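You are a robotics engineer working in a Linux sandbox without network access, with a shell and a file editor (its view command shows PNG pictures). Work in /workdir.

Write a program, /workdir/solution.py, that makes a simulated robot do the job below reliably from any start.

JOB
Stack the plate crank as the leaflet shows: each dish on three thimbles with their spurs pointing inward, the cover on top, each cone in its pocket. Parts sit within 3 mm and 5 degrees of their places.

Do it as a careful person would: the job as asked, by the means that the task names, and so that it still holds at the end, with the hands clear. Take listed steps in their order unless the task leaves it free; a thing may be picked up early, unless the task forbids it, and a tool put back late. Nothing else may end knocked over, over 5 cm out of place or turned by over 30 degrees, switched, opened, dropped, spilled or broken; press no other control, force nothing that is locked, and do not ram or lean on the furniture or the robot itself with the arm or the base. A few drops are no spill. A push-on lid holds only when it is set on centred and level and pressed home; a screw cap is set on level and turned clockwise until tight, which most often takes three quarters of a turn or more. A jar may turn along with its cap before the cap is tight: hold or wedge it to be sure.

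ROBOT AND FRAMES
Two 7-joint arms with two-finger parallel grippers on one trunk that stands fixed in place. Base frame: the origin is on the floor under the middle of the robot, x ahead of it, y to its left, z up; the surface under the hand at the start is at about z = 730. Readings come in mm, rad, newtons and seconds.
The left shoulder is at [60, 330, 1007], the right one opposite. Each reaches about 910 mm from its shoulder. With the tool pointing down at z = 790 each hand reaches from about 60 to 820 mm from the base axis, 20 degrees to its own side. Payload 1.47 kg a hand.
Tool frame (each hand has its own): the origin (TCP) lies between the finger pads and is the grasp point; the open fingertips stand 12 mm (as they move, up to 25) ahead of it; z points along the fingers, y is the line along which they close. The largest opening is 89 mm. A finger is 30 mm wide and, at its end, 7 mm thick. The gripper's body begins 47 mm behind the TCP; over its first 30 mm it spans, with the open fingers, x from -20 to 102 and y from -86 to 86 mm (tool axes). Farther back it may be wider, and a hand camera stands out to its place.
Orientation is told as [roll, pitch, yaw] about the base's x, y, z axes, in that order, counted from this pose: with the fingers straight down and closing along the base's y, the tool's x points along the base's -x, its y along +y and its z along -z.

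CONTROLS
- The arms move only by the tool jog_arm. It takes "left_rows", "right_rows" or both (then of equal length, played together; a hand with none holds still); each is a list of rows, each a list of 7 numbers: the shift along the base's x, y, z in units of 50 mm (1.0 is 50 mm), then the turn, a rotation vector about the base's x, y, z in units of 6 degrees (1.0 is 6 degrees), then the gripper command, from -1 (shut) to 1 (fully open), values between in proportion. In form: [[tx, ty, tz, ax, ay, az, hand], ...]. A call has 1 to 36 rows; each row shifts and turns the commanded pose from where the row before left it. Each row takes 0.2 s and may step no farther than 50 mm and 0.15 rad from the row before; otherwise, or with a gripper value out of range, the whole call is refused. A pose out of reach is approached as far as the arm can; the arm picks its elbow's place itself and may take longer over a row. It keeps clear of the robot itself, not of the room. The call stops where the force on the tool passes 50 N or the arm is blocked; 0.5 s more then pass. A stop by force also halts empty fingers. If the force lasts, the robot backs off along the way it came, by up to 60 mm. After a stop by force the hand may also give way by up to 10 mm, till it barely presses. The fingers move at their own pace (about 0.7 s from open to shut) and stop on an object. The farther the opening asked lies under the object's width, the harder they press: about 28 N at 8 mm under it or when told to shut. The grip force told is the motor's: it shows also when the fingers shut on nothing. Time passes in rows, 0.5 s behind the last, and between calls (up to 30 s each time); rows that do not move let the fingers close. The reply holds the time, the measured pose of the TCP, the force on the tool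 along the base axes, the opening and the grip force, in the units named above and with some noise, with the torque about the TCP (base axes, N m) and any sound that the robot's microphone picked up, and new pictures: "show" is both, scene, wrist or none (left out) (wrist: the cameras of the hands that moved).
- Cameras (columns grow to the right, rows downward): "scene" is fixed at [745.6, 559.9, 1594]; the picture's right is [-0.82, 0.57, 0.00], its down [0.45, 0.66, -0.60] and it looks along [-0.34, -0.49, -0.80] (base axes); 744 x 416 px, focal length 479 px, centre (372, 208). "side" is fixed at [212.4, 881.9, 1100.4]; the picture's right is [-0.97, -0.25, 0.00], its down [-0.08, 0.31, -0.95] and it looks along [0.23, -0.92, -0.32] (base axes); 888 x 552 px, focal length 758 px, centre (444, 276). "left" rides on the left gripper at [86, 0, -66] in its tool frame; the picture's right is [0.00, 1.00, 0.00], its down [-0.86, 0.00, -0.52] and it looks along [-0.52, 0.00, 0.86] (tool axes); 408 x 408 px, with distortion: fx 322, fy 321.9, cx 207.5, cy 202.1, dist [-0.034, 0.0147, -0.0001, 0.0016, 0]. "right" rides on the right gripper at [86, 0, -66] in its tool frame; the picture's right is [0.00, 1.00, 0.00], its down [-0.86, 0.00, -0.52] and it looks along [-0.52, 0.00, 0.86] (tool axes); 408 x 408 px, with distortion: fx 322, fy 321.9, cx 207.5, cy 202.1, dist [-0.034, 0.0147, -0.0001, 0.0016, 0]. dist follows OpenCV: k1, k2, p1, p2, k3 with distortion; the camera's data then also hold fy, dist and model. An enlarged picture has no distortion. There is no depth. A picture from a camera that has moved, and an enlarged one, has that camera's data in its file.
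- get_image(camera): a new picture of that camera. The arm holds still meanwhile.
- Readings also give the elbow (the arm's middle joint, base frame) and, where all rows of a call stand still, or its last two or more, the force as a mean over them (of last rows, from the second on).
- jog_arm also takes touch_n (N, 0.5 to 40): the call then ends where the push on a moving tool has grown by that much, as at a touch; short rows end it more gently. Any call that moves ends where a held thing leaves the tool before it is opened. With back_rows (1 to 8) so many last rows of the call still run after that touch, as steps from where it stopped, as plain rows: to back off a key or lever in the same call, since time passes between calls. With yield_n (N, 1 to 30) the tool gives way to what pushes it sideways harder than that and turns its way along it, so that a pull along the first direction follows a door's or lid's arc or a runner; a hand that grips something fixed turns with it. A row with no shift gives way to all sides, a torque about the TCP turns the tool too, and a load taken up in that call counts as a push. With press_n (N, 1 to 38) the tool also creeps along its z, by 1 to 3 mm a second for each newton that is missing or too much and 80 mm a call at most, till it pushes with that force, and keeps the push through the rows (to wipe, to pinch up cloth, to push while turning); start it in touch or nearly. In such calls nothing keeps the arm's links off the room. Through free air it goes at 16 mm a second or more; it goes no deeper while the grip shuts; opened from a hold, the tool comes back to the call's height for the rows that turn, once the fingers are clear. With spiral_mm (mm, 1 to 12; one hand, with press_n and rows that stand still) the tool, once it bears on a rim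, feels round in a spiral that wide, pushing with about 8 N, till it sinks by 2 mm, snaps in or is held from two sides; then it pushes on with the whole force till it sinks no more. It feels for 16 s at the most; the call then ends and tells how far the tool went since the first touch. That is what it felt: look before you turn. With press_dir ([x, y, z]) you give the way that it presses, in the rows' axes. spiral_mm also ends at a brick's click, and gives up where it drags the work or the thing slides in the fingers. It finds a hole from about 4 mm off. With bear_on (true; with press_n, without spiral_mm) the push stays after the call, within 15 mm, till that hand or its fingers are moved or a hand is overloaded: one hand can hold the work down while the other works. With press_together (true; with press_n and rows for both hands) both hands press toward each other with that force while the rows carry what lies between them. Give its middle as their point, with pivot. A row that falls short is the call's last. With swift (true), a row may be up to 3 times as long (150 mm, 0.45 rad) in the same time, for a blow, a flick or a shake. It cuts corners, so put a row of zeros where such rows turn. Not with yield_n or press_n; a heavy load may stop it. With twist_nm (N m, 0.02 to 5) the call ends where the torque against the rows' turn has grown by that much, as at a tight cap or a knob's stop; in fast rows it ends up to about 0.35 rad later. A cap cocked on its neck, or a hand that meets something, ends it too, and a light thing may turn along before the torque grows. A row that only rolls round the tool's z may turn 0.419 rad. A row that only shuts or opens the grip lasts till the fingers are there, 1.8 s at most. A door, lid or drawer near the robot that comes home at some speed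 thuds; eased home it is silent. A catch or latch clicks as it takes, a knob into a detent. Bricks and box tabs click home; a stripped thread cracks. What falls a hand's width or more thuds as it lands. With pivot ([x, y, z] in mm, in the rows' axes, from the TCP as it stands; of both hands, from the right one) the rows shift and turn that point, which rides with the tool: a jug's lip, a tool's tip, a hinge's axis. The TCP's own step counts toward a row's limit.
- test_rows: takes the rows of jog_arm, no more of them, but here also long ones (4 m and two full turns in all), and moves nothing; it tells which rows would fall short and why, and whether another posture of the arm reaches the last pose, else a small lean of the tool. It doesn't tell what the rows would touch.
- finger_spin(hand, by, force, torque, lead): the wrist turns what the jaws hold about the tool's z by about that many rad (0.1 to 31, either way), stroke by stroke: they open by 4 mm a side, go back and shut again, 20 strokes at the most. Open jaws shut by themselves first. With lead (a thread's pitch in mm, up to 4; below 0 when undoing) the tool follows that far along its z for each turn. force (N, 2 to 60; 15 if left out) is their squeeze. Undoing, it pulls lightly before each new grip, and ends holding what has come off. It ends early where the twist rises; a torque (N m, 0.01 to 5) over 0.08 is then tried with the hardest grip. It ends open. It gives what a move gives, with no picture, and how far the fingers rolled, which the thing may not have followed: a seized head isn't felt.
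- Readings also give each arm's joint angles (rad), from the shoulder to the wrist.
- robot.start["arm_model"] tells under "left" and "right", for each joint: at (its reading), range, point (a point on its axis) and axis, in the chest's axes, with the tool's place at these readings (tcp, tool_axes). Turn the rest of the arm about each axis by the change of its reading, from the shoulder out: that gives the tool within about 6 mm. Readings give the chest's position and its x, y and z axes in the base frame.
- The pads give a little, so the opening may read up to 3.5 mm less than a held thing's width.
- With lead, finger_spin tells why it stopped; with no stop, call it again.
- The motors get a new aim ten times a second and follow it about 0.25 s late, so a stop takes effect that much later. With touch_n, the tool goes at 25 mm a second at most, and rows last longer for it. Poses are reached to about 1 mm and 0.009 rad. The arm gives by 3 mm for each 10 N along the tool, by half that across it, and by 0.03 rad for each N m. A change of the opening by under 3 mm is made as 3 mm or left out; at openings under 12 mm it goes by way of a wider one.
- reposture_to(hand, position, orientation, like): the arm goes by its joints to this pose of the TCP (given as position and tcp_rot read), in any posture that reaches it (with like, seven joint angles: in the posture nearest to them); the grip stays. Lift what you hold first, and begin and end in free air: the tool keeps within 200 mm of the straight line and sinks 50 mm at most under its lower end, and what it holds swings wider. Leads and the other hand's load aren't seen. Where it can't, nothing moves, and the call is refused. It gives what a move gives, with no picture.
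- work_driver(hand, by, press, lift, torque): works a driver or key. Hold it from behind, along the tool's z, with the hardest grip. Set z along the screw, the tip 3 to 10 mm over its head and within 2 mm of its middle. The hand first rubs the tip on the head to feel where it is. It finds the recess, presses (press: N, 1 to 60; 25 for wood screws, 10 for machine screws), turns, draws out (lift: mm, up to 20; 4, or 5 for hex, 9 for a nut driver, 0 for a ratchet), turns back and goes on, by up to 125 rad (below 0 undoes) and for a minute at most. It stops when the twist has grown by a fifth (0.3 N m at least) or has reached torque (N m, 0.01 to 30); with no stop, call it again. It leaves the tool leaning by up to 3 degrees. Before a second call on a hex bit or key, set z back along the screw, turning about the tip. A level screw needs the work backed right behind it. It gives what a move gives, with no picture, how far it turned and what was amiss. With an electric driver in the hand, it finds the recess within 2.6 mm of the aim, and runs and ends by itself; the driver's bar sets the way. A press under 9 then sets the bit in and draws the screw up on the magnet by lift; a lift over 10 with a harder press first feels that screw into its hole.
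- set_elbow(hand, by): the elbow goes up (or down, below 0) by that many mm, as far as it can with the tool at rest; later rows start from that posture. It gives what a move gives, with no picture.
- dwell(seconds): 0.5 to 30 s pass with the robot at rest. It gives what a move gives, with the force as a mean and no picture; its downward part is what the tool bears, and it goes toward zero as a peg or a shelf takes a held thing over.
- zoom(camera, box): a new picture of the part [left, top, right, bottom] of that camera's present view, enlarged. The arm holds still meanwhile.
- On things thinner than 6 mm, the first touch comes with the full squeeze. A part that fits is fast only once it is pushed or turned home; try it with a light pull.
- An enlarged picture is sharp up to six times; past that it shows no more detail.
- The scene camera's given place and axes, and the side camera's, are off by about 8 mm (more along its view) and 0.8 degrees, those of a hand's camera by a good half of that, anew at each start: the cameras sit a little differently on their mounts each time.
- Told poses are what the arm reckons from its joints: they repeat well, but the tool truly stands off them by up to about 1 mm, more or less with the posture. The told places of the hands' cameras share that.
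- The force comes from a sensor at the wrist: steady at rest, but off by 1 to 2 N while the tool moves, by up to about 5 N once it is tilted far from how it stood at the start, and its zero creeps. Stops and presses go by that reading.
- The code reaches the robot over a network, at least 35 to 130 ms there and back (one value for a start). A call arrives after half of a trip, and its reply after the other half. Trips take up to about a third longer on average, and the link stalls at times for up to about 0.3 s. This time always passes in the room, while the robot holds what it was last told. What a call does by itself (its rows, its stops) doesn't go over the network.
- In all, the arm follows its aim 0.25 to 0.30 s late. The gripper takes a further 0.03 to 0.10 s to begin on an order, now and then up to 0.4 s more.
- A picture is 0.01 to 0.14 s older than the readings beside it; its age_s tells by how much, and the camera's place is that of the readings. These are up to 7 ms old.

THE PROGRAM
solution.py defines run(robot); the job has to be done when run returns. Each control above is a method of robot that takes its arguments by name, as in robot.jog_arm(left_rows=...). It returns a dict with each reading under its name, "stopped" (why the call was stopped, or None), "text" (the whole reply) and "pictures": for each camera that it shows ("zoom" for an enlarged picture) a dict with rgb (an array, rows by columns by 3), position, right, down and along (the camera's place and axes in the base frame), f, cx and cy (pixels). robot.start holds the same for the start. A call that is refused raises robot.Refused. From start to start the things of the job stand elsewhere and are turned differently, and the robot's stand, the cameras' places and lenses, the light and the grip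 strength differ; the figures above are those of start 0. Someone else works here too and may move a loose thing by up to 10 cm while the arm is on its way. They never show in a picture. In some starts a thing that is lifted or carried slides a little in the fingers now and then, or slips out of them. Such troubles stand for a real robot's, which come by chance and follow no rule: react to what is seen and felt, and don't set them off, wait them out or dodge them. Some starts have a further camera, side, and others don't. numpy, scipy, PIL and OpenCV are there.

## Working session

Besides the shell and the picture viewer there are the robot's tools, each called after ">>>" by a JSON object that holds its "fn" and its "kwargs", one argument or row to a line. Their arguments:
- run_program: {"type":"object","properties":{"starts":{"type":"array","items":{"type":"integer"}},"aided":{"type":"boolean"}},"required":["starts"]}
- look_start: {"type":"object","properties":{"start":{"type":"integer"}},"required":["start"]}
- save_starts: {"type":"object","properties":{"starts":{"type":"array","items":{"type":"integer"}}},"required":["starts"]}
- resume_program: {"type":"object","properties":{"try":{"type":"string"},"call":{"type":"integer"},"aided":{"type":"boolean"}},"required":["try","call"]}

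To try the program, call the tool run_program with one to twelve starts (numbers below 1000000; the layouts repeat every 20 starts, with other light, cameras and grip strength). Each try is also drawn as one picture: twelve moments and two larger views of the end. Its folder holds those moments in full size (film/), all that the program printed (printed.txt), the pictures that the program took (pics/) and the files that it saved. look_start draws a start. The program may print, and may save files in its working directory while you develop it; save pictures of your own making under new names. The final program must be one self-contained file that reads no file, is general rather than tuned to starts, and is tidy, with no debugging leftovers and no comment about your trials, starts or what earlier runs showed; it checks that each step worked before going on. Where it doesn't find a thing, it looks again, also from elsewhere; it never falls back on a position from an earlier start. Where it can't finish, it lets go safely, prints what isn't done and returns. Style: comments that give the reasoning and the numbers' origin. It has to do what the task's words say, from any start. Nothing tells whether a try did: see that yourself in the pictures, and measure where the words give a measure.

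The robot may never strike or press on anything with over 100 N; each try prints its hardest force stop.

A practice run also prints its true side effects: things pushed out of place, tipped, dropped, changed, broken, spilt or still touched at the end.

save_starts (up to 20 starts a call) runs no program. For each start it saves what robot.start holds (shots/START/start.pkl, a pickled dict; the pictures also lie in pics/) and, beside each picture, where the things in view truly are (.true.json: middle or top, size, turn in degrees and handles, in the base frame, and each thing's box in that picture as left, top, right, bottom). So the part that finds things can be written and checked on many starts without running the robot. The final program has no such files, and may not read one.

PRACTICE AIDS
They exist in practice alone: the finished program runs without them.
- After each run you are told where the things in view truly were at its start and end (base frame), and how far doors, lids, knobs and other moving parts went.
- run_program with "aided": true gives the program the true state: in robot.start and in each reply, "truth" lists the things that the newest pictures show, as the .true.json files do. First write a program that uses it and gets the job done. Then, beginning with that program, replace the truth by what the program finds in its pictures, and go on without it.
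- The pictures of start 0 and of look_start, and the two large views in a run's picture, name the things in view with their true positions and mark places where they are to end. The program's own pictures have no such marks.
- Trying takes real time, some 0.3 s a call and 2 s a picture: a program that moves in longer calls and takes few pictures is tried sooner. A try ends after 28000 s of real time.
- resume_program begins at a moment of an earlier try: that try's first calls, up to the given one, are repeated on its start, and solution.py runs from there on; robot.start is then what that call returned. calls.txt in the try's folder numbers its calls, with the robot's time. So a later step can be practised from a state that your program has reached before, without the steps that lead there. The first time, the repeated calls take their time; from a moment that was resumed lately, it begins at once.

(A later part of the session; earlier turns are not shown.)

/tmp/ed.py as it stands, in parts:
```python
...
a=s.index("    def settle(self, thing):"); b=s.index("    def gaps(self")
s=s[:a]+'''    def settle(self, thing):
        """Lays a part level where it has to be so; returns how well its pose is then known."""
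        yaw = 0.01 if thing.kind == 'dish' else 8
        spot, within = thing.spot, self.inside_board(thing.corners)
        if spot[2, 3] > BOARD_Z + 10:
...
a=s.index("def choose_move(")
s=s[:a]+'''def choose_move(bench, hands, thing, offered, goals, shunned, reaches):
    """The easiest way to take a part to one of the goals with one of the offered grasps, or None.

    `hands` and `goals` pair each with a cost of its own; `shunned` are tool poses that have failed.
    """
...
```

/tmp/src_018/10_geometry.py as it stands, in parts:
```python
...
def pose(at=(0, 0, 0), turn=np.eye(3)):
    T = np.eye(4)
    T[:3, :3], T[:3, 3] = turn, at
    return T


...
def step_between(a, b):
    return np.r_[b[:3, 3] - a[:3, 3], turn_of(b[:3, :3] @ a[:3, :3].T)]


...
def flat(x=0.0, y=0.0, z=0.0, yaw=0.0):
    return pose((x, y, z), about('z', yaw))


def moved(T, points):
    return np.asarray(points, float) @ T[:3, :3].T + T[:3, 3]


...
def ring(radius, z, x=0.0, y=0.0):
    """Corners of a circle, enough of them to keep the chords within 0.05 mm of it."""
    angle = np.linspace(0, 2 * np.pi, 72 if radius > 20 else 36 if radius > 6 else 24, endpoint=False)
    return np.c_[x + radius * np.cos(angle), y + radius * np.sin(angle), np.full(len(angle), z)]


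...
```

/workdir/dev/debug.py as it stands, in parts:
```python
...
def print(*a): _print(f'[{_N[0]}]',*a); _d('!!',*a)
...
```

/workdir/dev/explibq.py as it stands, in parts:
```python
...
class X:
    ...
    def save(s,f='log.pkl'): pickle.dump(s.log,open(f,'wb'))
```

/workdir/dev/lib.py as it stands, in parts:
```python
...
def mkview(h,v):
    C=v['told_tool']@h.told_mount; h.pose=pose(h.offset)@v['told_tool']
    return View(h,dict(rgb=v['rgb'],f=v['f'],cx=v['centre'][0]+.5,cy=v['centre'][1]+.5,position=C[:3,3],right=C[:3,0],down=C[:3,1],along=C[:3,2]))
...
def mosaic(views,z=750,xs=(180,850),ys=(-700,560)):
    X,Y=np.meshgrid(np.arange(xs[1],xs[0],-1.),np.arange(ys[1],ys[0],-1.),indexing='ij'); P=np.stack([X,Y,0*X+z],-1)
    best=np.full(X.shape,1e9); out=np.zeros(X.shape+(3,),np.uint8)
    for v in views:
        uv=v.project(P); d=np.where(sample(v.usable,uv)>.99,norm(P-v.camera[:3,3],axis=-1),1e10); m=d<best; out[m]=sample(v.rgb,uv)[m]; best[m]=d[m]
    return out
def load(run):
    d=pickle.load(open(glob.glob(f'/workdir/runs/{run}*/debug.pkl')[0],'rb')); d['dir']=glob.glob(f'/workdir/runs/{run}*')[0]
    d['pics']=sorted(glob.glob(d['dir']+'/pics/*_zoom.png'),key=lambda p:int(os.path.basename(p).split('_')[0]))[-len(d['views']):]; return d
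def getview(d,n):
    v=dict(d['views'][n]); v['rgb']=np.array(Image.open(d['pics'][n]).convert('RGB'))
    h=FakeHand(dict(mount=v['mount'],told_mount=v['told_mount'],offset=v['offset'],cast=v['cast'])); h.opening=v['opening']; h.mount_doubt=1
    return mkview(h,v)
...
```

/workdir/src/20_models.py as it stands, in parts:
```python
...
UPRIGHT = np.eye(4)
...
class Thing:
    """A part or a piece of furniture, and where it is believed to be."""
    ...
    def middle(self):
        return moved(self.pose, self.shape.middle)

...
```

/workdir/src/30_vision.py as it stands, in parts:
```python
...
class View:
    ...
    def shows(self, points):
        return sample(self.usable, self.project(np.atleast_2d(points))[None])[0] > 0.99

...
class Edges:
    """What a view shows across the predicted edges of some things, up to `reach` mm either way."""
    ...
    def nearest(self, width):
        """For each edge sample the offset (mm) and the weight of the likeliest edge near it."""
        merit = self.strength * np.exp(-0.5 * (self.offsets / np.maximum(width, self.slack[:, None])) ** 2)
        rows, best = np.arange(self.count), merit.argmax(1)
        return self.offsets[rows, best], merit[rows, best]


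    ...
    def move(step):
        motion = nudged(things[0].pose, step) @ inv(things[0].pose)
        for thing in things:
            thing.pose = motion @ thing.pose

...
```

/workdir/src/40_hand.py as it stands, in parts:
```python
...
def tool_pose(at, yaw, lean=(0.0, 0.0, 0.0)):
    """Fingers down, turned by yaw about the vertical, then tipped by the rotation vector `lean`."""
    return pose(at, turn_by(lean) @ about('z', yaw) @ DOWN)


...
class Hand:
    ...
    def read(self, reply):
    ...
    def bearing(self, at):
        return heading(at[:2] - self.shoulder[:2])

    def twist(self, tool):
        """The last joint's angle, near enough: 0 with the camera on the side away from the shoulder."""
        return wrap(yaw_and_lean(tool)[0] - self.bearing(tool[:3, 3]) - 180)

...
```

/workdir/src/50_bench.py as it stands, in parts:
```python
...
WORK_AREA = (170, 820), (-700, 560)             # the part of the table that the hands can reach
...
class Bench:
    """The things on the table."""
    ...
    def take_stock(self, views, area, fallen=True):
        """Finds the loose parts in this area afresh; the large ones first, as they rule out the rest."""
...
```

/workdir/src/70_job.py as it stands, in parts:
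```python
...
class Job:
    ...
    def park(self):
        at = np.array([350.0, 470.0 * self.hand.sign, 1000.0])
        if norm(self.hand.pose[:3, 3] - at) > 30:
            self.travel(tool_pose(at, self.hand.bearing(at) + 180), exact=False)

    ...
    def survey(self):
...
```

View /workdir/runs/019_start58/film.png

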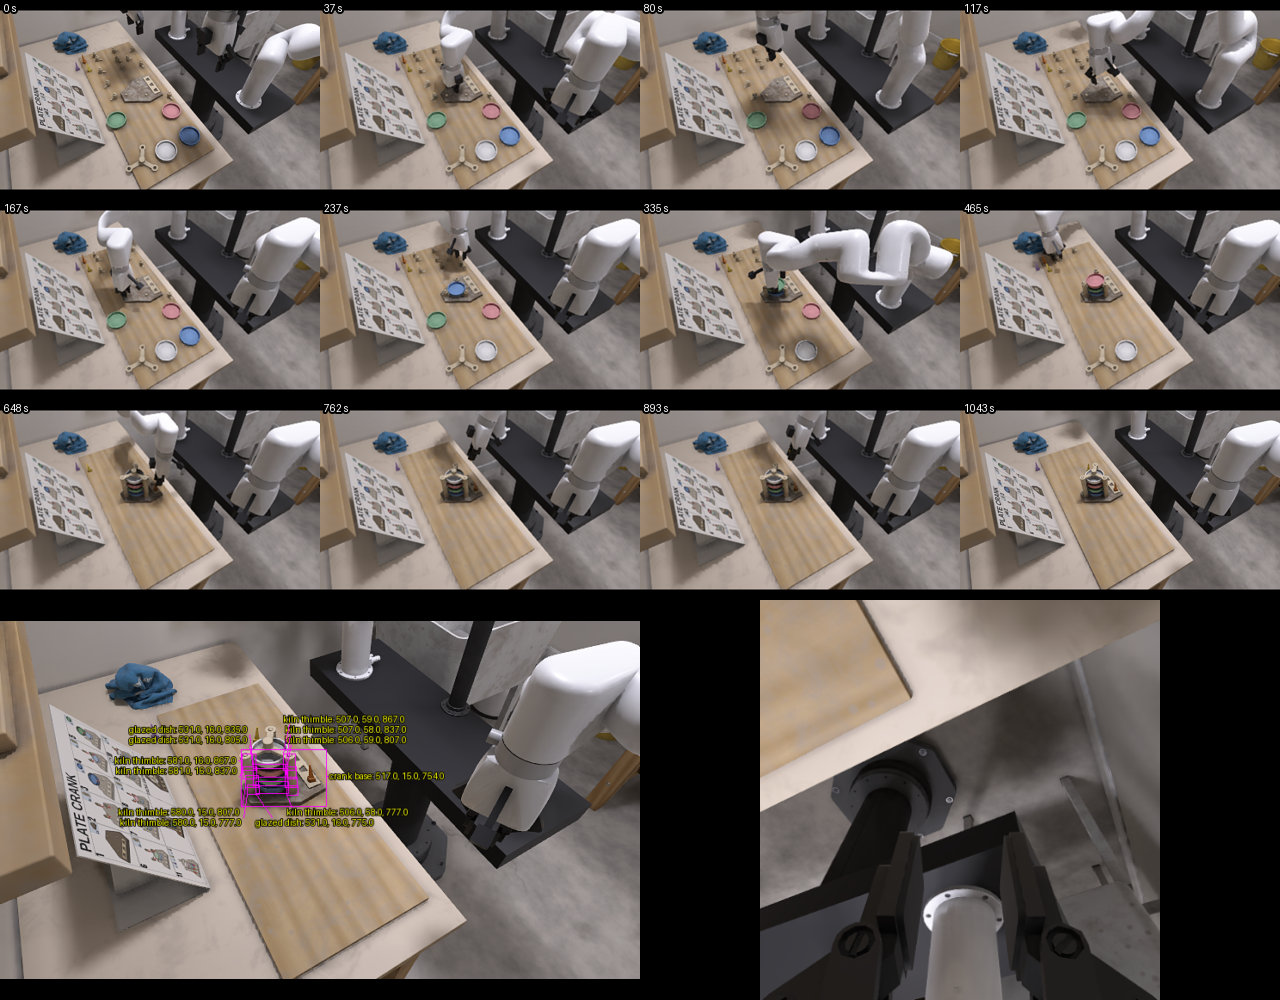

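```bash
cd /workdir && cat > solution.py <<'EOF'
def run(robot):
    print(robot.start['text'][:1500])
    robot.get_image(camera='scene')
    try: robot.get_image(camera='side')
    except robot.Refused as e: print(e)
EOF
cat > dev/t9.py <<'EOF'
exec(open('/workdir/dev/lib.py').read())
def world(d,keep=('board','leaflet','base')):
    b=Bench()
    for k,c,p in d['things']:
        if k in keep: setattr(b,k,Thing(k,p))
    return b
def final_views(d,ns):
    out=[]
    for n in ns:
        last=[v for v in d['views'] if v['side']==d['views'][n]['side']][-1]
        for k in('mount','offset','cast'): d['views'][n][k]=last[k]
        out.append(getview(d,n))
    return out
def trace(b,V,area=WORK_AREA,fallen=True,kinds=('dish','thimble')):
    global fit
    f0=fit; L=[]
    def f(things,*a,**k):
        r=f0(things,*a,**k); L.append((r[0]*min(1,r[1]/100),r[1],things[0])); return r
    fit=f; b.take_stock(V,area,fallen); fit=f0
    for kind in kinds:
        print(kind,' '.join(f"{q:.2f}{'*' if t in b.loose else ''}({t.middle[0]:.0f},{t.middle[1]:.0f}{',L' if t.rest is not UPRIGHT else ''}{','+str(t.colour) if kind in('dish','cone') else ''})" for q,l,t in sorted([x for x in L if x[2].kind==kind],key=lambda x:-x[0])[:18]))
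if __name__=='__main__':
    d=load('019_start46'); print([(n,v['call']) for n,v in enumerate(d['views'][:40])])
    V=final_views(d,[0,1,2,3,4,5,11,12,13,14]); trace(world(d),V,fallen=False)
    V=final_views(d,range(28,38)); b=world(d)
    b.stacked=[Thing(k,p,c) for k,c,p in d['things'] if k=='thimble' and 750<p[2,3]<760]
    trace(b,V); Image.fromarray(mosaic(V)).save('pics/a.png')
EOF
python3 dev/t9.py
```

```text
[(0, 5), (1, 7), (2, 9), (3, 11), (4, 13), (5, 15), (6, 23), (7, 26), (8, 29), (9, 32), (10, 35), (11, 40), (12, 42), (13, 44), (14, 46), (15, 54), (16, 57), (17, 60), (18, 63), (19, 69), (20, 76), (21, 81), (22, 86), (23, 94), (24, 99), (25, 104), (26, 112), (27, 117), (28, 120), (29, 122), (30, 124), (31, 126), (32, 128), (33, 130), (34, 135), (35, 137), (36, 139), (37, 141), (38, 145), (39, 153)]
dish 0.85*(339,106,pink) 0.81*(589,43,green) 0.79*(327,263,blue) 0.66*(456,329,white) 0.16(242,285,white) 0.14(237,133,white) 0.14(239,22,white) 0.13(236,169,white) 0.13(241,-207,white) 0.12(239,-308,white) 0.12(339,-570,white) 0.11(206,80,white) 0.11(422,-485,white) 0.11(326,-210,white) 0.11(541,120,white) 0.10(240,46,white)
thimble 0.56*(289,-434) 0.53*(412,-227) 0.52*(482,-220) 0.52*(324,-491) 0.51*(324,-272) 0.50*(548,-459) 0.50*(308,-364) 0.49*(403,-466) 0.47*(545,-178) 0.46*(496,-301) 0.46*(422,-329) 0.45*(401,-409) 0.27(651,-594) 0.24(224,-201) 0.23(609,-604) 0.21(617,-638) 0.20(613,-261) 0.19(674,-624)
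dish 0.85*(340,106,pink) 0.77*(327,263,blue) 0.74*(589,44,green) 0.69*(456,329,white) 0.16(242,284,white) 0.15(239,14,white) 0.14(539,131,white) 0.14(207,168,white) 0.14(239,-207,white) 0.13(238,-309,white) 0.11(342,-569,white) 0.11(206,78,white) 0.11(239,46,white) 0.08(287,397,white)
thimble 0.57*(288,-434) 0.54*(308,-364) 0.53*(323,-491) 0.49*(402,-465) 0.47*(322,-271) 0.47*(548,-459) 0.44*(401,-409) 0.42*(421,-328) 0.40(224,136,L) 0.40(496,-300) 0.39(224,157,L) 0.36(728,448,L) 0.36(224,-228,L) 0.35(224,107,L) 0.34(224,308,L) 0.34(262,-484,L) 0.33(225,-47,L) 0.31(733,448,L)
```

>>> {"fn": "resume_program", "kwargs": {
  "try": "019_start58",
  "call": 257
}}

```text
start 58: the program ran to its end; ended at 398 s after 2 calls; force stops 0; side effects: none; picture: runs/020_start58/film.png
truly, at the start (base frame, mm): crank base middle [516.0, 15.0, 754.0], turned -90.0 degrees; kiln thimble middle [397.0, 126.0, 761.0], turned 3.0 degrees; kiln thimble middle [518.0, -206.0, 761.0], turned 133.0 degrees; kiln thimble middle [415.0, -158.0, 761.0], turned 4.0 degrees; glazed dish middle [441.0, 357.0, 750.0], turned -19.0 degrees; kiln thimble middle [648.0, -107.0, 761.0], turned -66.0 degrees; kiln thimble middle [649.0, -8.0, 761.0], turned -77.0 degrees; kiln thimble middle [633.0, -222.0, 761.0], turned 58.0 degrees; glazed dish middle [686.0, 124.0, 750.0], turned 30.0 degrees; kiln thimble middle [410.0, -316.0, 761.0], turned -78.0 degrees; kiln thimble middle [457.0, -248.0, 761.0], turned 105.0 degrees; kiln thimble middle [616.0, -332.0, 761.0], turned 64.0 degrees; glazed dish middle [440.0, 205.0, 750.0], turned -90.0 degrees; kiln thimble middle [625.0, -387.0, 761.0], turned 174.0 degrees; kiln thimble middle [502.0, -365.0, 761.0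], turned 115.0 degrees; kiln thimble middle [518.0, -265.0, 761.0], turned 46.0 degrees
truly, at the end (base frame, mm): crank base middle [517.0, 15.0, 754.0], turned -90.0 degrees; kiln thimble middle [507.0, 58.0, 777.0], turned -149.0 degrees; kiln thimble middle [580.0, 16.0, 807.0], turned 90.0 degrees; kiln thimble middle [507.0, -27.0, 807.0], turned -29.0 degrees; glazed dish middle [531.0, 16.0, 775.0], turned -35.0 degrees; kiln thimble middle [580.0, 15.0, 777.0], turned 90.0 degrees; kiln thimble middle [507.0, -27.0, 777.0], turned -30.0 degrees; kiln thimble middle [507.0, 58.0, 807.0], turned -149.0 degrees; glazed dish middle [531.0, 16.0, 805.0], turned -45.0 degrees; kiln thimble middle [410.0, -316.0, 761.0], turned -78.0 degrees; kiln thimble middle [507.0, -26.0, 837.0], turned -30.0 degrees; kiln thimble middle [616.0, -332.0, 761.0], turned 64.0 degrees; glazed dish middle [440.0, 205.0, 750.0], turned -90.0 degrees; kiln thimble middle [625.0, -387.0, 761.0], turned 174.0 degrees; kiln thimble middle [502.0, -365.0, 761.0], turned 115.0 degrees; kiln thimble middle [581.0, 16.0, 837.0], turned 90.0 degrees
time_s: 397.8
left_position: [350.2, 470.1, 998.1]
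left_tcp_rot: [0.0, -0.002, -2.691]
left_wrist_force: [0.1, 0.1, -0.3]
left_torque: [-0.01, 0.02, 0.0]
left_opening: 18.3
left_finger_force: 0.2
left_joint angles: [0.878, -1.068, -0.895, 2.37, -0.754, 1.609, 0.75]
left_elbow: [-63.1, 542.1, 1176.9]
right_position: [401.9, -317.9, 826.2]
right_tcp_rot: [0.005, -0.014, -1.899]
right_wrist_force: [0.0, 0.1, 0.7]
right_torque: [-0.03, -0.01, 0.02]
right_opening: 36.9
right_finger_force: 0.0
right_joint angles: [-1.642, 1.208, 1.747, 2.569, -1.236, 1.368, -0.318]
right_elbow: [92.0, -604.0, 1119.8]
right joints allow a turn about the tool's z of: [4.014, -2.793]
the right forearm leant on something, up to 84 N
chest position: [-0.1, 1.4, 1007.0]
chest axes: [[1.0, 0.0, 0.0], [0.0, 1.0, -0.0015], [0.0, 0.0015, 1.0]]
hardest press of base, trunk or arm so far: 80 N
stops so far: 1
stopped in row 4 (right hand): the arm was blocked (forearm on something outside); the commanded pose is now the measured one
```

```bash
cd /workdir && ls runs/020_start58/pics; python3 -c "
from PIL import Image; import glob
ims=[Image.open(p) for p in sorted(glob.glob('runs/020_start58/pics/*.png')) if 'scene' in p or 'side' in p][-2:]
W=max(i.width for i in ims); o=Image.new('RGB',(W,sum(i.height for i in ims))); y=0
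for i in ims: o.paste(i,(0,y)); y+=i.height
o.save('pics/b.png')
fs=sorted(glob.glob('shots/*/pics/*side.png'),key=lambda p:int(p.split('/')[1])); print([p.split('/')[1] for p in fs])
o=Image.new('RGB',(4*400,((len(fs)+3)//4)*249))
for k,p in enumerate(fs): o.paste(Image.open(p).resize((400,249)),(k%4*400,k//4*249))
o.save('pics/c.png')
"
```

```text
296_scene.json
296_scene.png
297_side.json
297_side.png
['0', '1', '2', '3', '4', '5', '6', '7', '8', '9', '10', '11', '12', '13', '14', '15', '16', '17', '18', '19']
```

View /workdir/pics/b.png

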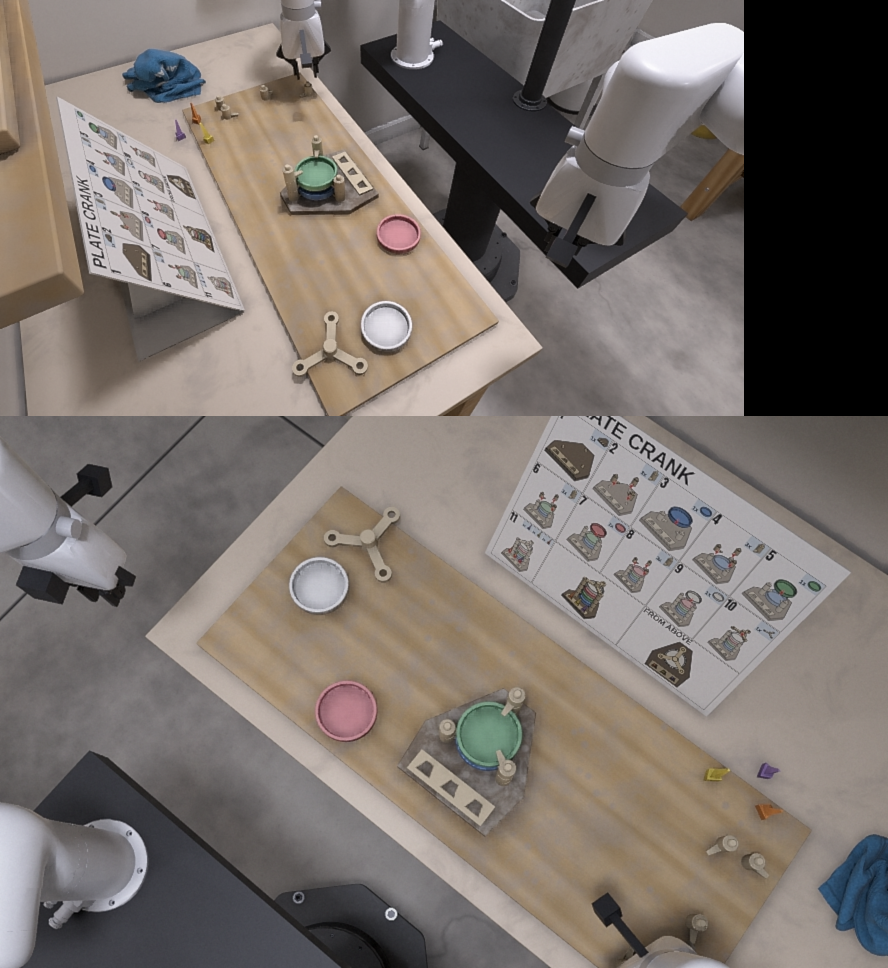

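View /workdir/pics/c.png

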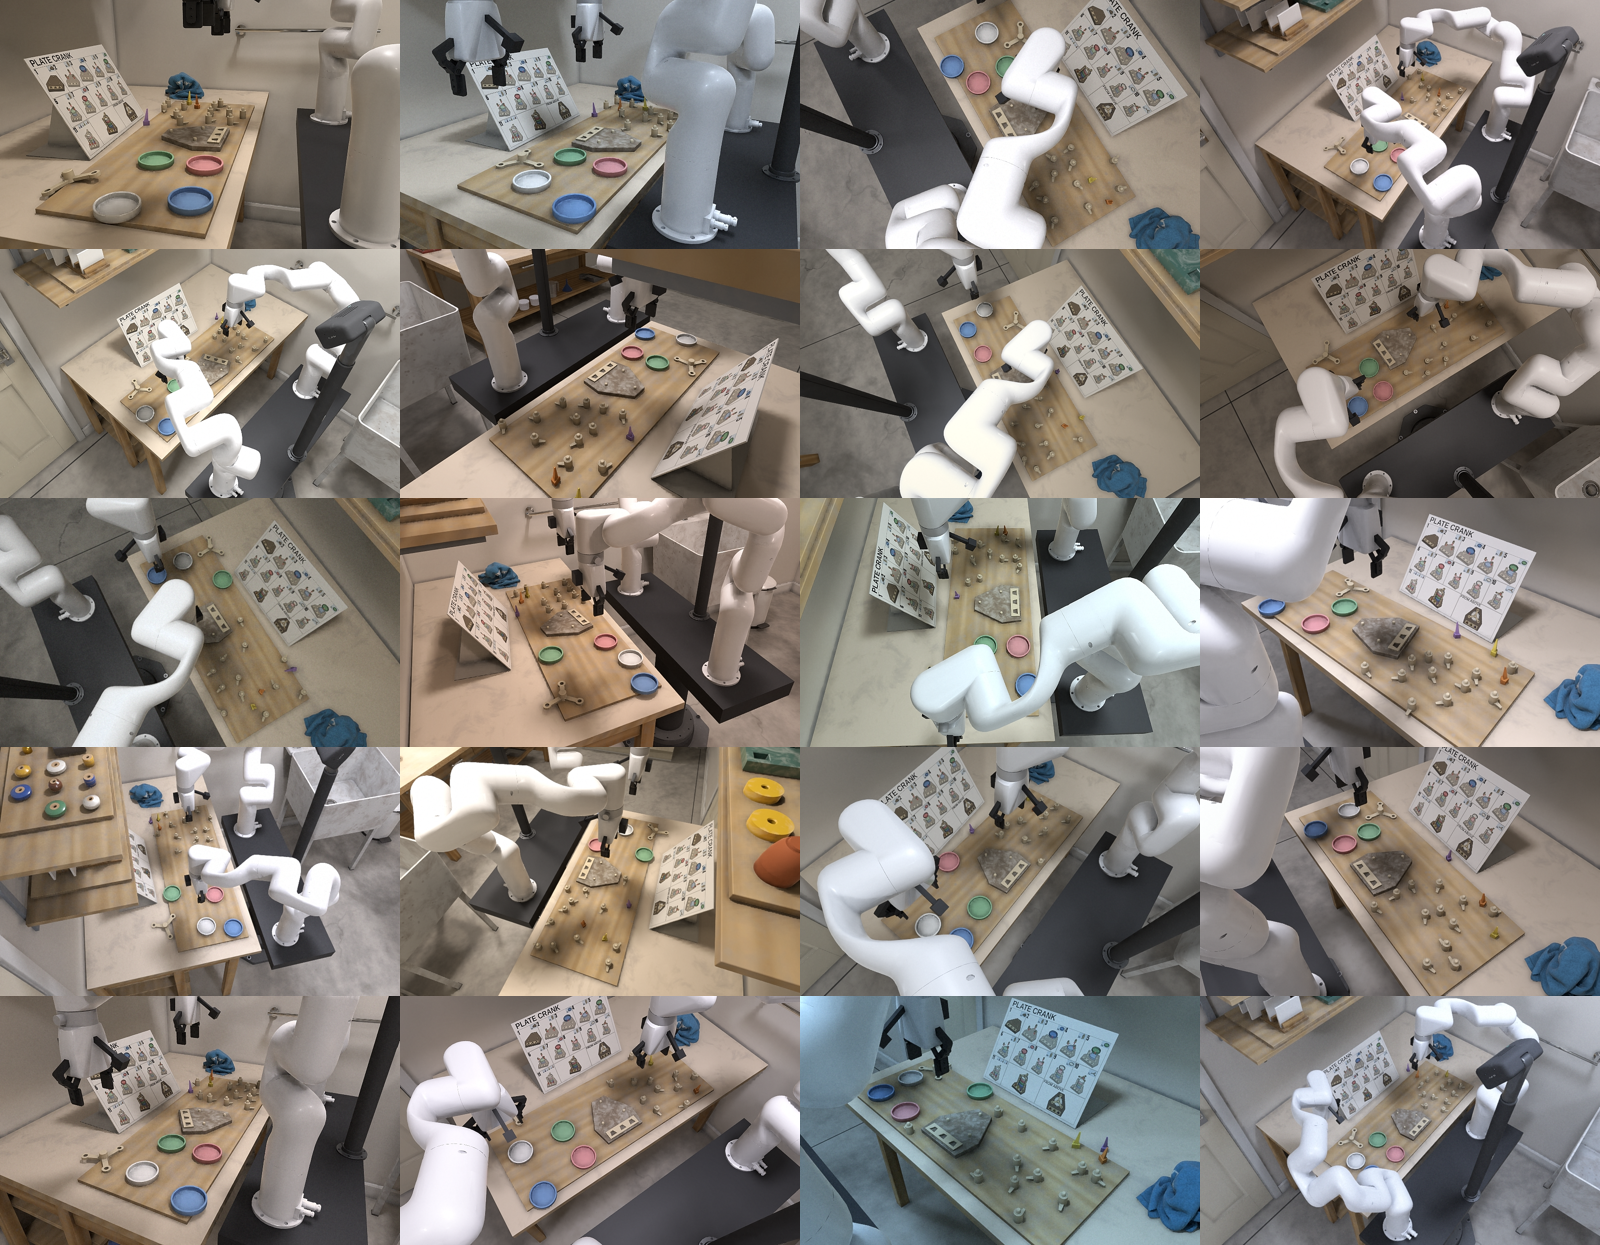

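```bash
cd /workdir && python3 - <<'EOF'
import pickle,numpy as np
np.set_printoptions(precision=2,suppress=True)
st=pickle.load(open('shots/18/start.pkl','rb'))
for s in('left','right'):
    m=st['arm_model'][s]; print(s,np.array(m['range']).tolist()); print(np.array(m['point']).round().tolist())
for k in range(20):
    st=pickle.load(open(f'shots/{k}/start.pkl','rb')); print(k,st['left_elbow'],st['right_elbow'],np.round(st['right_joint angles'][:3],1),np.round(st['left_joint angles'][:3],1))
EOF
cat src/*.py > solution.py; cat >> solution.py <<'EOF'

def run(robot):
    np.set_printoptions(precision=2,suppress=True)
    job=Job(robot); last=[None]
    def show(tag,h):
        r=robot.dwell(seconds=0.5); print(tag,h.side[0],np.round(h.pose[:3,3]),'tw',round(h.twist(h.pose)),'E',np.round(r[h.side+'_elbow']),np.array(r[h.side+'_joint angles']))
    def up(h,by=400):
        t=robot.dwell(seconds=0.5)['time_s']; r=robot.set_elbow(hand=h.side,by=by); p=h.pose; h.read(r); print('   set_elbow',round(r['time_s']-t,1),'s',r['stopped'],np.round(step_between(p,h.pose),2),r['text'].split('stops so far')[-1][3:150].replace('\n',' ')); show('   ->',h)
    def go(h,x,y,z,tw):
        at=np.array([x,y,z]); h.move(tool_pose(at,h.bearing(at)+180+tw),exact=False); show('go',h)
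    job.park(); show('park',job.left)
    h=job.right; job.hand=h
    for k in range(3):
        go(h,400,-320,880,69); go(h,500,60,920,-42)
    up(h)
    go(h,400,-320,880,69); go(h,500,60,920,-42); up(h)
    go(h,300,-500,880,0); up(h); go(h,500,60,920,120); up(h); go(h,620,-400,880,-120); up(h)
    job.park(); show('park',h); up(h)
    h=job.left; job.hand=h; up(h)
    go(h,660,240,880,67); go(h,540,-73,960,-60); up(h); go(h,350,300,880,100); up(h); go(h,420,-180,960,0); up(h)
    job.park(); show('park',h); up(h)
EOF
```

```text
left [[-3.05433, 3.05433], [-2.02458, 2.05949], [-3.05433, 3.05433], [-0.05236, 3.15905], [-3.05433, 3.05433], [-1.65806, 3.10669], [-3.05433, 3.05433]]
[[60.0, 330.0, 0.0], [60.0, 330.0, 0.0], [42.0, 514.0, 227.0], [82.0, 490.0, 250.0], [351.0, 277.0, 326.0], [351.0, 277.0, 326.0], [405.0, 223.0, 229.0]]
right [[-3.05433, 3.05433], [-2.02458, 2.05949], [-3.05433, 3.05433], [-0.05236, 3.15905], [-3.05433, 3.05433], [-1.65806, 3.10669], [-3.05433, 3.05433]]
[[60.0, -330.0, 0.0], [60.0, -330.0, 0.0], [16.0, -362.0, 288.0], [56.0, -329.0, 298.0], [328.0, -107.0, 296.0], [328.0, -107.0, 296.0], [387.0, -59.0, 199.0]]
0 [-17.9, 451.8, 1267.0] [68.1, -318.9, 1304.0] [ 0.7 -0.1  0.1] [ 0.8 -0.7 -0.5]
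1 [66.1, 272.9, 1299.0] [147.0, -264.0, 1283.8] [0.6 0.2 0.2] [-1.1 -0.3  0.7]
2 [51.2, 354.1, 1304.0] [83.1, -441.0, 1281.8] [ 1.4 -0.5 -0.9] [ 0.7 -0.2 -0.2]
3 [7.1, 388.1, 1293.9] [182.8, -470.9, 1237.9] [ 2.  -0.7 -1.5] [ 0.6 -0.4 -0.3]
4 [74.0, 394.0, 1297.1] [92.9, -419.0, 1289.1] [ 1.5 -0.4 -0.9] [ 1.2 -0.3 -0.8]
5 [64.1, 515.2, 1239.9] [78.0, -322.0, 1304.1] [ 0.6 -0.1 -0. ] [ 1.4 -0.8 -0.8]
6 [65.9, 532.0, 1225.9] [89.9, -311.8, 1303.1] [ 0.5 -0.1  0. ] [ 1.4 -0.9 -0.8]
7 [23.1, 376.0, 1299.0] [200.8, -452.0, 1239.1] [-1.   0.7  1.6] [ 0.7 -0.4 -0.3]
8 [86.0, 474.2, 1266.0] [49.0, -347.1, 1304.0] [ 0.8 -0.2 -0.1] [ 1.5 -0.6 -0.9]
9 [76.1, 331.0, 1304.0] [73.0, -465.9, 1270.8] [ 1.4 -0.6 -0.8] [ 0.7 -0.1 -0.2]
10 [79.0, 307.1, 1303.2] [196.0, -289.1, 1268.8] [0.1 0.3 0.6] [-0.9 -0.2  0.6]
11 [33.0, 469.9, 1267.8] [72.9, -353.1, 1304.0] [ 1.  -0.2 -0.5] [ 1.2 -0.6 -0.7]
12 [85.0, 389.9, 1297.0] [66.1, -462.9, 1273.0] [ 1.3 -0.6 -0.8] [ 1.3 -0.3 -0.8]
13 [64.1, 399.9, 1296.0] [74.0, -445.1, 1280.9] [ 1.4 -0.5 -0.8] [ 1.2 -0.4 -0.7]
14 [-10.1, 439.9, 1275.1] [65.0, -321.9, 1304.9] [ 0.6 -0.1  0.1] [ 0.8 -0.6 -0.5]
15 [173.2, 96.8, 1154.2] [49.9, -346.1, 1304.2] [ 0.8 -0.2 -0.1] [ 1.3  1.1 -2. ]
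16 [85.0, 324.9, 1304.0] [140.0, -273.9, 1288.1] [0.5 0.2 0.2] [-0.5 -0.1  0.3]
17 [73.0, 453.9, 1277.0] [91.1, -412.8, 1291.1] [ 1.4 -0.4 -0.9] [ 1.3 -0.5 -1.1]
18 [81.9, 490.0, 1256.9] [55.9, -329.0, 1305.0] [ 0.6 -0.2  0.1] [ 1.5 -0.7 -0.8]
19 [194.9, 484.0, 1223.0] [53.0, -494.0, 1254.9] [ 1.3 -0.7 -0.7] [-1.1  0.8  1.7]
```

>>> {"fn": "resume_program", "kwargs": {
  "try": "019_start58",
  "call": 0
}}

```text
refused: call: 1 to 627 in that try
```

>>> {"fn": "run_program", "kwargs": {
  "starts": [18],
  "aided": true
}}

```text
start 18: the program ran to its end; ended at 139 s after 73 calls; force stops 0; side effects: none; picture: runs/021_start18/film.png
truly, at the start (base frame, mm): crank base middle [516.0, 15.0, 754.0], turned -90.0 degrees; kiln thimble middle [398.0, 126.0, 761.0], turned 3.0 degrees; kiln thimble middle [517.0, -206.0, 761.0], turned 133.0 degrees; kiln thimble middle [415.0, -158.0, 761.0], turned 4.0 degrees; glazed dish middle [441.0, 357.0, 750.0], turned -19.0 degrees; kiln thimble middle [648.0, -107.0, 761.0], turned -66.0 degrees; kiln thimble middle [649.0, -8.0, 761.0], turned -77.0 degrees; kiln thimble middle [633.0, -222.0, 761.0], turned 58.0 degrees; glazed dish middle [686.0, 124.0, 750.0], turned 29.0 degrees; kiln thimble middle [410.0, -316.0, 761.0], turned -78.0 degrees; kiln thimble middle [457.0, -248.0, 761.0], turned 105.0 degrees; kiln thimble middle [616.0, -332.0, 761.0], turned 64.0 degrees; glazed dish middle [440.0, 205.0, 750.0], turned -90.0 degrees; kiln thimble middle [625.0, -387.0, 761.0], turned 174.0 degrees; kiln thimble middle [502.0, -365.0, 761.0], turned 115.0 degrees; kiln thimble middle [518.0, -265.0, 761.0], turned 46.0 degrees
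truly, at the end (base frame, mm): crank base middle [516.0, 15.0, 754.0], turned -90.0 degrees; kiln thimble middle [398.0, 126.0, 761.0], turned 3.0 degrees; kiln thimble middle [517.0, -206.0, 761.0], turned 133.0 degrees; kiln thimble middle [415.0, -158.0, 761.0], turned 4.0 degrees; glazed dish middle [441.0, 357.0, 750.0], turned -19.0 degrees; kiln thimble middle [648.0, -107.0, 761.0], turned -66.0 degrees; kiln thimble middle [649.0, -8.0, 761.0], turned -77.0 degrees; kiln thimble middle [633.0, -222.0, 761.0], turned 58.0 degrees; glazed dish middle [686.0, 124.0, 750.0], turned 29.0 degrees; kiln thimble middle [410.0, -316.0, 761.0], turned -78.0 degrees; kiln thimble middle [457.0, -248.0, 761.0], turned 105.0 degrees; kiln thimble middle [616.0, -332.0, 761.0], turned 64.0 degrees; glazed dish middle [440.0, 205.0, 750.0], turned -90.0 degrees; kiln thimble middle [625.0, -387.0, 761.0], turned 174.0 degrees; kiln thimble middle [502.0, -365.0, 761.0], turned 115.0 degrees; kiln thimble middle [518.0, -265.0, 761.0], turned 46.0 degrees
.01] 
   -> r [ 622. -400.  878.] tw -120 E [ 229. -309. 1251.] [ 0.26  0.44 -0.44  1.76  0.22  0.99  1.95]
park r [ 350. -470. 1000.] tw 0 E [ -67. -385. 1270.] [ 0.21 -0.63 -0.54  2.42 -0.32  1.29  0.31]
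   set_elbow 1.3 s None [ 0.5  0.2 -0.2  0.   0.   0. ] e_s: 91.2 left_position: [350.0, 469.2, 999.7] left_tcp_rot: [0.0, 0.0, -2.695] left_wrist_force: [0.0, -0.2, 0.0] left_torque: [0.04, 0.0, 0.01] l
   -> r [ 350. -470. 1000.] tw 0 E [ -44. -313. 1285.] [-0.25 -0.54 -0.17  2.43 -0.09  1.24  0.09]
   set_elbow 1.3 s None [ 0.   0.  -0.2  0.   0.   0. ] e_s: 94.6 left_position: [350.0, 468.9, 999.6] left_tcp_rot: [0.0, 0.0, -2.695] left_wrist_force: [0.4, 0.1, 0.3] left_torque: [-0.01, 0.05, 0.01] 
   -> l [ 350.  469. 1000.] tw 0 E [ -49.  322. 1284.] [-0.18 -0.55 -0.22  2.44 -0.12  1.24  0.11]
go l [660. 240. 880.] tw 67 E [ 254.  305. 1231.] [ 0.12  0.54  0.04  1.56 -0.02  1.04  1.18]
go l [539. -74. 960.] tw -60 E [ 249.  239. 1218.] [ 0.31  0.63  0.58  1.28 -0.34  1.33 -0.86]
   set_elbow 1.0 s None [ 0.3  0.3  0.2 -0.   0.   0. ] e_s: 107.4 left_position: [539.3, -74.0, 960.6] left_tcp_rot: [0.002, 0.003, 1.398] left_wrist_force: [0.1, 0.3, 0.0] left_torque: [-0.03, 0.02, 0.
   -> l [539. -74. 961.] tw -60 E [ 238.  229. 1223.] [ 0.41  0.59  0.42  1.28 -0.24  1.31 -0.92]
go l [350. 299. 879.] tw 100 E [ -38.  311. 1288.] [-0.08 -0.51  0.2   2.78  0.13  0.87  1.65]
   set_elbow 0.9 s None [ 0.   0.1  0.  -0.   0.  -0. ] e_s: 118.1 left_position: [350.1, 298.7, 878.8] left_tcp_rot: [0.002, -0.002, -1.497] left_wrist_force: [0.4, 0.3, 0.1] left_torque: [-0.03, 0.05, 
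   -> l [350. 299. 879.] tw 100 E [ -38.  311. 1288.] [-0.08 -0.51  0.2   2.78  0.13  0.87  1.65]
go l [ 420. -181.  958.] tw 0 E [ 213.  193. 1222.] [ 0.6   0.61  0.52  1.3  -0.3   1.31  0.17]
   set_elbow 1.2 s None [-0.1  0.1  0.2  0.   0.   0. ] e_s: 128.2 left_position: [419.9, -180.9, 958.4] left_tcp_rot: [-0.005, 0.002, 2.185] left_wrist_force: [0.1, -0.1, -0.2] left_torque: [0.03, 0.01,
   -> l [ 420. -181.  958.] tw 0 E [ 195.  181. 1227.] [ 0.76  0.57  0.28  1.31 -0.16  1.29  0.09]
park l [ 350.  470. 1000.] tw 0 E [ -57.  344. 1280.] [-0.03 -0.57 -0.35  2.43 -0.19  1.26  0.18]
   set_elbow 1.2 s None [ 0.1 -0.8 -0.1  0.   0.   0. ] e_s: 137.7 left_position: [349.6, 469.6, 999.8] left_tcp_rot: [0.002, 0.0, -2.693] left_wrist_force: [0.3, 0.1, 0.1] left_torque: [0.0, 0.04, 0.01]
   -> l [ 350.  470. 1000.] tw 0 E [ -41.  301. 1286.] [-0.33 -0.54 -0.1   2.44 -0.05  1.24  0.05]
```

```bash
cd /workdir && grep -v set_elbow runs/021_start18/printed.txt | head -20
```

```text
park l [ 350.  469. 1000.] tw 0 E [ -69.  389. 1269.] [ 0.23 -0.64 -0.55  2.43 -0.33  1.29  0.32]
go r [ 398. -321.  881.] tw 69 E [  20. -339. 1302.] [ 0.12 -0.32 -0.09  2.63 -0.04  0.83 -1.18]
go r [499.  59. 920.] tw -42 E [ 202. -234. 1250.] [ 0.52  0.44  0.26  1.61 -0.12  1.11  0.81]
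go r [ 399. -320.  881.] tw 69 E [  18. -337. 1302.] [ 0.09 -0.32 -0.07  2.63 -0.03  0.83 -1.19]
go r [500.  59. 921.] tw -42 E [ 205. -236. 1250.] [ 0.5   0.45  0.28  1.6  -0.13  1.11  0.81]
go r [ 399. -320.  881.] tw 69 E [  17. -335. 1302.] [ 0.07 -0.32 -0.04  2.63 -0.02  0.82 -1.19]
go r [500.  59. 920.] tw -42 E [ 205. -236. 1250.] [ 0.48  0.45  0.29  1.6  -0.14  1.11  0.82]
   -> r [500.  59. 920.] tw -42 E [ 205. -236. 1250.] [ 0.48  0.45  0.29  1.6  -0.14  1.11  0.82]
go r [ 399. -322.  881.] tw 69 E [  19. -333. 1302.] [ 0.05 -0.32 -0.03  2.63 -0.01  0.83 -1.2 ]
go r [500.  61. 919.] tw -42 E [ 207. -236. 1248.] [ 0.48  0.45  0.3   1.59 -0.15  1.11  0.83]
   -> r [500.  61. 919.] tw -42 E [ 207. -236. 1248.] [ 0.48  0.46  0.3   1.59 -0.15  1.11  0.83]
go r [ 300. -500.  880.] tw 0 E [ -40. -312. 1287.] [-0.33 -0.52 -0.29  2.77 -0.19  0.88  0.15]
   -> r [ 300. -500.  880.] tw 0 E [ -40. -312. 1287.] [-0.33 -0.52 -0.29  2.77 -0.19  0.88  0.15]
go r [499.  62. 919.] tw 120 E [ 193. -221. 1250.] [ 0.66  0.44  0.08  1.59 -0.04  1.11 -2.06]
   -> r [499.  61. 920.] tw 120 E [ 193. -221. 1250.] [ 0.66  0.44  0.08  1.59 -0.04  1.11 -2.06]
go r [ 621. -400.  879.] tw -120 E [ 237. -263. 1237.] [ 0.57  0.56 -0.83  1.75  0.47  1.05  1.78]
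   -> r [ 622. -400.  878.] tw -120 E [ 229. -309. 1251.] [ 0.26  0.44 -0.44  1.76  0.22  0.99  1.95]
park r [ 350. -470. 1000.] tw 0 E [ -67. -385. 1270.] [ 0.21 -0.63 -0.54  2.42 -0.32  1.29  0.31]
   -> r [ 350. -470. 1000.] tw 0 E [ -44. -313. 1285.] [-0.25 -0.54 -0.17  2.43 -0.09  1.24  0.09]
   -> l [ 350.  469. 1000.] tw 0 E [ -49.  322. 1284.] [-0.18 -0.55 -0.22  2.44 -0.12  1.24  0.11]
```

```bash
cd /workdir && cat > dev/t10.py <<'EOF'
__name__='x'; exec(open('/workdir/dev/t9.py').read())
def even(thing,V,others):
    tot=0;L=0; M=[];W=[]
    for v in V:
        e=Edges(v,[thing],others,1.25)
        if not e.count: continue
        m=e.nearest(.5)[1]; s=e.slope[:,:2]; s=s/norm(s,axis=1)[:,None]
        M.append(m); W.append(e.lengths[:,None]*(s@ring(1,0)[:12:2,:2].T)**4)
    if not M: return 0
    M=np.hstack(M);W=np.vstack(W); return (M@W/W.sum(0)).min()
def trace2(b,V,area=WORK_AREA,kind='thimble',n=20):
    global fit
    f0=fit; L=[]
    def f(things,vs,sp,others,*a,**k):
        r=f0(things,vs,sp,others,*a,**k); L.append((r[0]*min(1,r[1]/100),even(things[0],vs,others) if things[0].kind==kind else 0,things[0])); return r
    fit=f; b.take_stock(V,area,True); fit=f0
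    print(kind,' '.join(f"{q:.2f}/{e:.2f}{'*' if t in b.loose else ''}({t.middle[0]:.0f},{t.middle[1]:.0f}{',L' if t.rest is not UPRIGHT else ''})" for q,e,t in sorted([x for x in L if x[2].kind==kind],key=lambda x:-x[0])[:n]))
d=load('019_start46')
V=final_views(d,[11,12,13,14])
for v,n in zip(V,[11,12,13,14]):
    h=v.hand; h.mount=h.told_mount; h.mount_doubt=4; h2=mkview(h,dict(d['views'][n],rgb=v.rgb)); v.usable=h2.usable; h.mount=d['views'][-1 if d['views'][-1]['side']=='left' else 18]['mount']
    print(v.shows(moved(flat(327,263,742),ring(25,5))).mean(),end=' ')
V=final_views(d,range(28,38)); b=world(d)
b.stacked=[Thing(k,p,c) for k,c,p in d['things'] if k=='thimble' and 750<p[2,3]<760]
trace2(b,V)
V=final_views(d,range(48,51)); trace2(world(d),V,((75,375),(0,300)),n=8)
d=load('018_start1'); V=final_views(d,range(62,65)); trace2(world(d),V,((450,750),(-460,-160)),n=12)
for s in (23,27,31,34,38):
    D=survey(s); b=Bench(); 
    for k,c,p in pickle.load(open(f'/tmp/w{s}.pkl','rb')):
        if k in('board','leaflet','base'): setattr(b,k,Thing(k,p))
    trace2(b,D['all'],n=17)
EOF
python3 dev/t10.py
```

```text
1.0 0.0 0.0 0.8055555555555556 thimble 0.57/0.42*(288,-434) 0.54/0.41*(308,-364) 0.53/0.50*(323,-491) 0.49/0.45*(402,-465) 0.47/0.40*(322,-271) 0.47/0.38*(548,-459) 0.44/0.37*(401,-409) 0.42/0.37*(421,-328) 0.40/0.24(224,136,L) 0.40/0.36(496,-300) 0.39/0.38(224,157,L) 0.36/0.33(728,448,L) 0.36/0.34(224,-228,L) 0.35/0.30(224,107,L) 0.34/0.30(224,308,L) 0.34/0.09(262,-484,L) 0.33/0.32(225,-47,L) 0.31/0.19(733,448,L) 0.31/0.25(224,-198,L) 0.30/0.22(223,106,L)
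thimble 0.31/0.03*(292,278,L) 0.31/0.23*(224,-24,L) 0.31/0.02*(261,294,L) 0.30/0.17(224,-8,L) 0.30/0.16(224,-33,L) 0.29/0.04(261,310,L) 0.29/0.22*(203,-42,L) 0.26/0.01(293,295,L)
thimble 0.51/0.42*(556,-390) 0.49/0.43*(596,-312,L) 0.47/0.39*(475,-372) 0.34/0.24(587,-295,L) 0.24/0.01*(558,-507) 0.24/0.02(424,-445,L) 0.24/0.18(589,-334,L) 0.23/0.08(589,-273,L) 0.22/0.12(507,-498) 0.22/0.19(559,-394,L) 0.22/0.04(558,-129,L) 0.22/0.02(474,-445,L)
thimble 0.59/0.55*(628,-540) 0.58/0.55*(340,-515) 0.52/0.40*(373,-284) 0.52/0.42*(374,-436) 0.50/0.46*(406,-358) 0.49/0.44*(598,-171) 0.48/0.42*(506,-438) 0.48/0.41*(355,-343) 0.47/0.40*(476,-362) 0.47/0.43*(535,-301) 0.47/0.45*(557,-434) 0.42/0.35*(663,-459) 0.39/0.12(345,-515,L) 0.35/0.24(286,-80) 0.32/0.23(633,-550,L) 0.32/0.15(335,-512,L) 0.32/0.16(273,-224,L)
thimble 0.59/0.55*(405,-482) 0.58/0.56*(382,-378) 0.57/0.49*(427,-236) 0.55/0.45*(405,-34) 0.54/0.46*(515,-347) 0.54/0.45*(360,-205) 0.54/0.50*(402,-144) 0.54/0.48*(492,-493) 0.53/0.44*(516,-244) 0.52/0.51*(355,-98) 0.50/0.49*(560,-434) 0.49/0.39*(655,-388) 0.35/0.31(748,448,L) 0.33/0.06(312,-495,L) 0.33/0.16(274,-247,L) 0.32/0.25(777,447,L) 0.31/0.17(709,-622,L)
thimble 0.55/0.47*(583,-320) 0.54/0.49*(692,-468) 0.52/0.43*(552,-493) 0.52/0.43*(587,-412) 0.52/0.44*(536,-399) 0.51/0.48*(510,-323) 0.51/0.41*(461,-394) 0.47/0.39*(445,-254) 0.46/0.45*(564,-260) 0.45/0.38*(508,-250) 0.42/0.41*(401,-177) 0.42/0.41*(388,-347) 0.41/0.04(237,307,L) 0.35/0.09(213,-198,L) 0.33/0.30(764,447,L) 0.31/0.20(769,446,L) 0.30/0.23(150,447,L)
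thimble 0.54/0.47*(478,-273) 0.53/0.45*(519,-203) 0.53/0.48*(409,-430) 0.53/0.48*(468,-412) 0.52/0.50*(371,-277) 0.52/0.41*(328,-395) 0.51/0.40*(555,-367) 0.50/0.45*(295,-151) 0.50/0.41*(403,-201) 0.50/0.38*(613,-371) 0.49/0.45*(417,-354) 0.49/0.46*(511,-153) 0.36/0.30(222,-47,L) 0.36/0.34(224,155,L) 0.36/0.31(223,-234,L) 0.35/0.25(707,-692,L) 0.34/0.22(705,-690,L)
thimble 0.51/0.48*(650,-9) 0.44/0.34*(616,-332) 0.44/0.33*(519,-266) 0.43/0.42*(400,126) 0.43/0.31*(635,-223) 0.41/0.32*(459,-248) 0.39/0.35*(628,-387) 0.37/0.33*(418,-156) 0.36/0.31*(411,-315) 0.36/0.29*(517,-208) 0.35/0.28*(502,-365) 0.33/0.30*(762,545,L) 0.30/0.23(636,-103) 0.30/0.11(216,-212,L) 0.28/0.24(322,-585,L) 0.28/0.15(756,-536,L) 0.27/0.23(739,-532,L)
```

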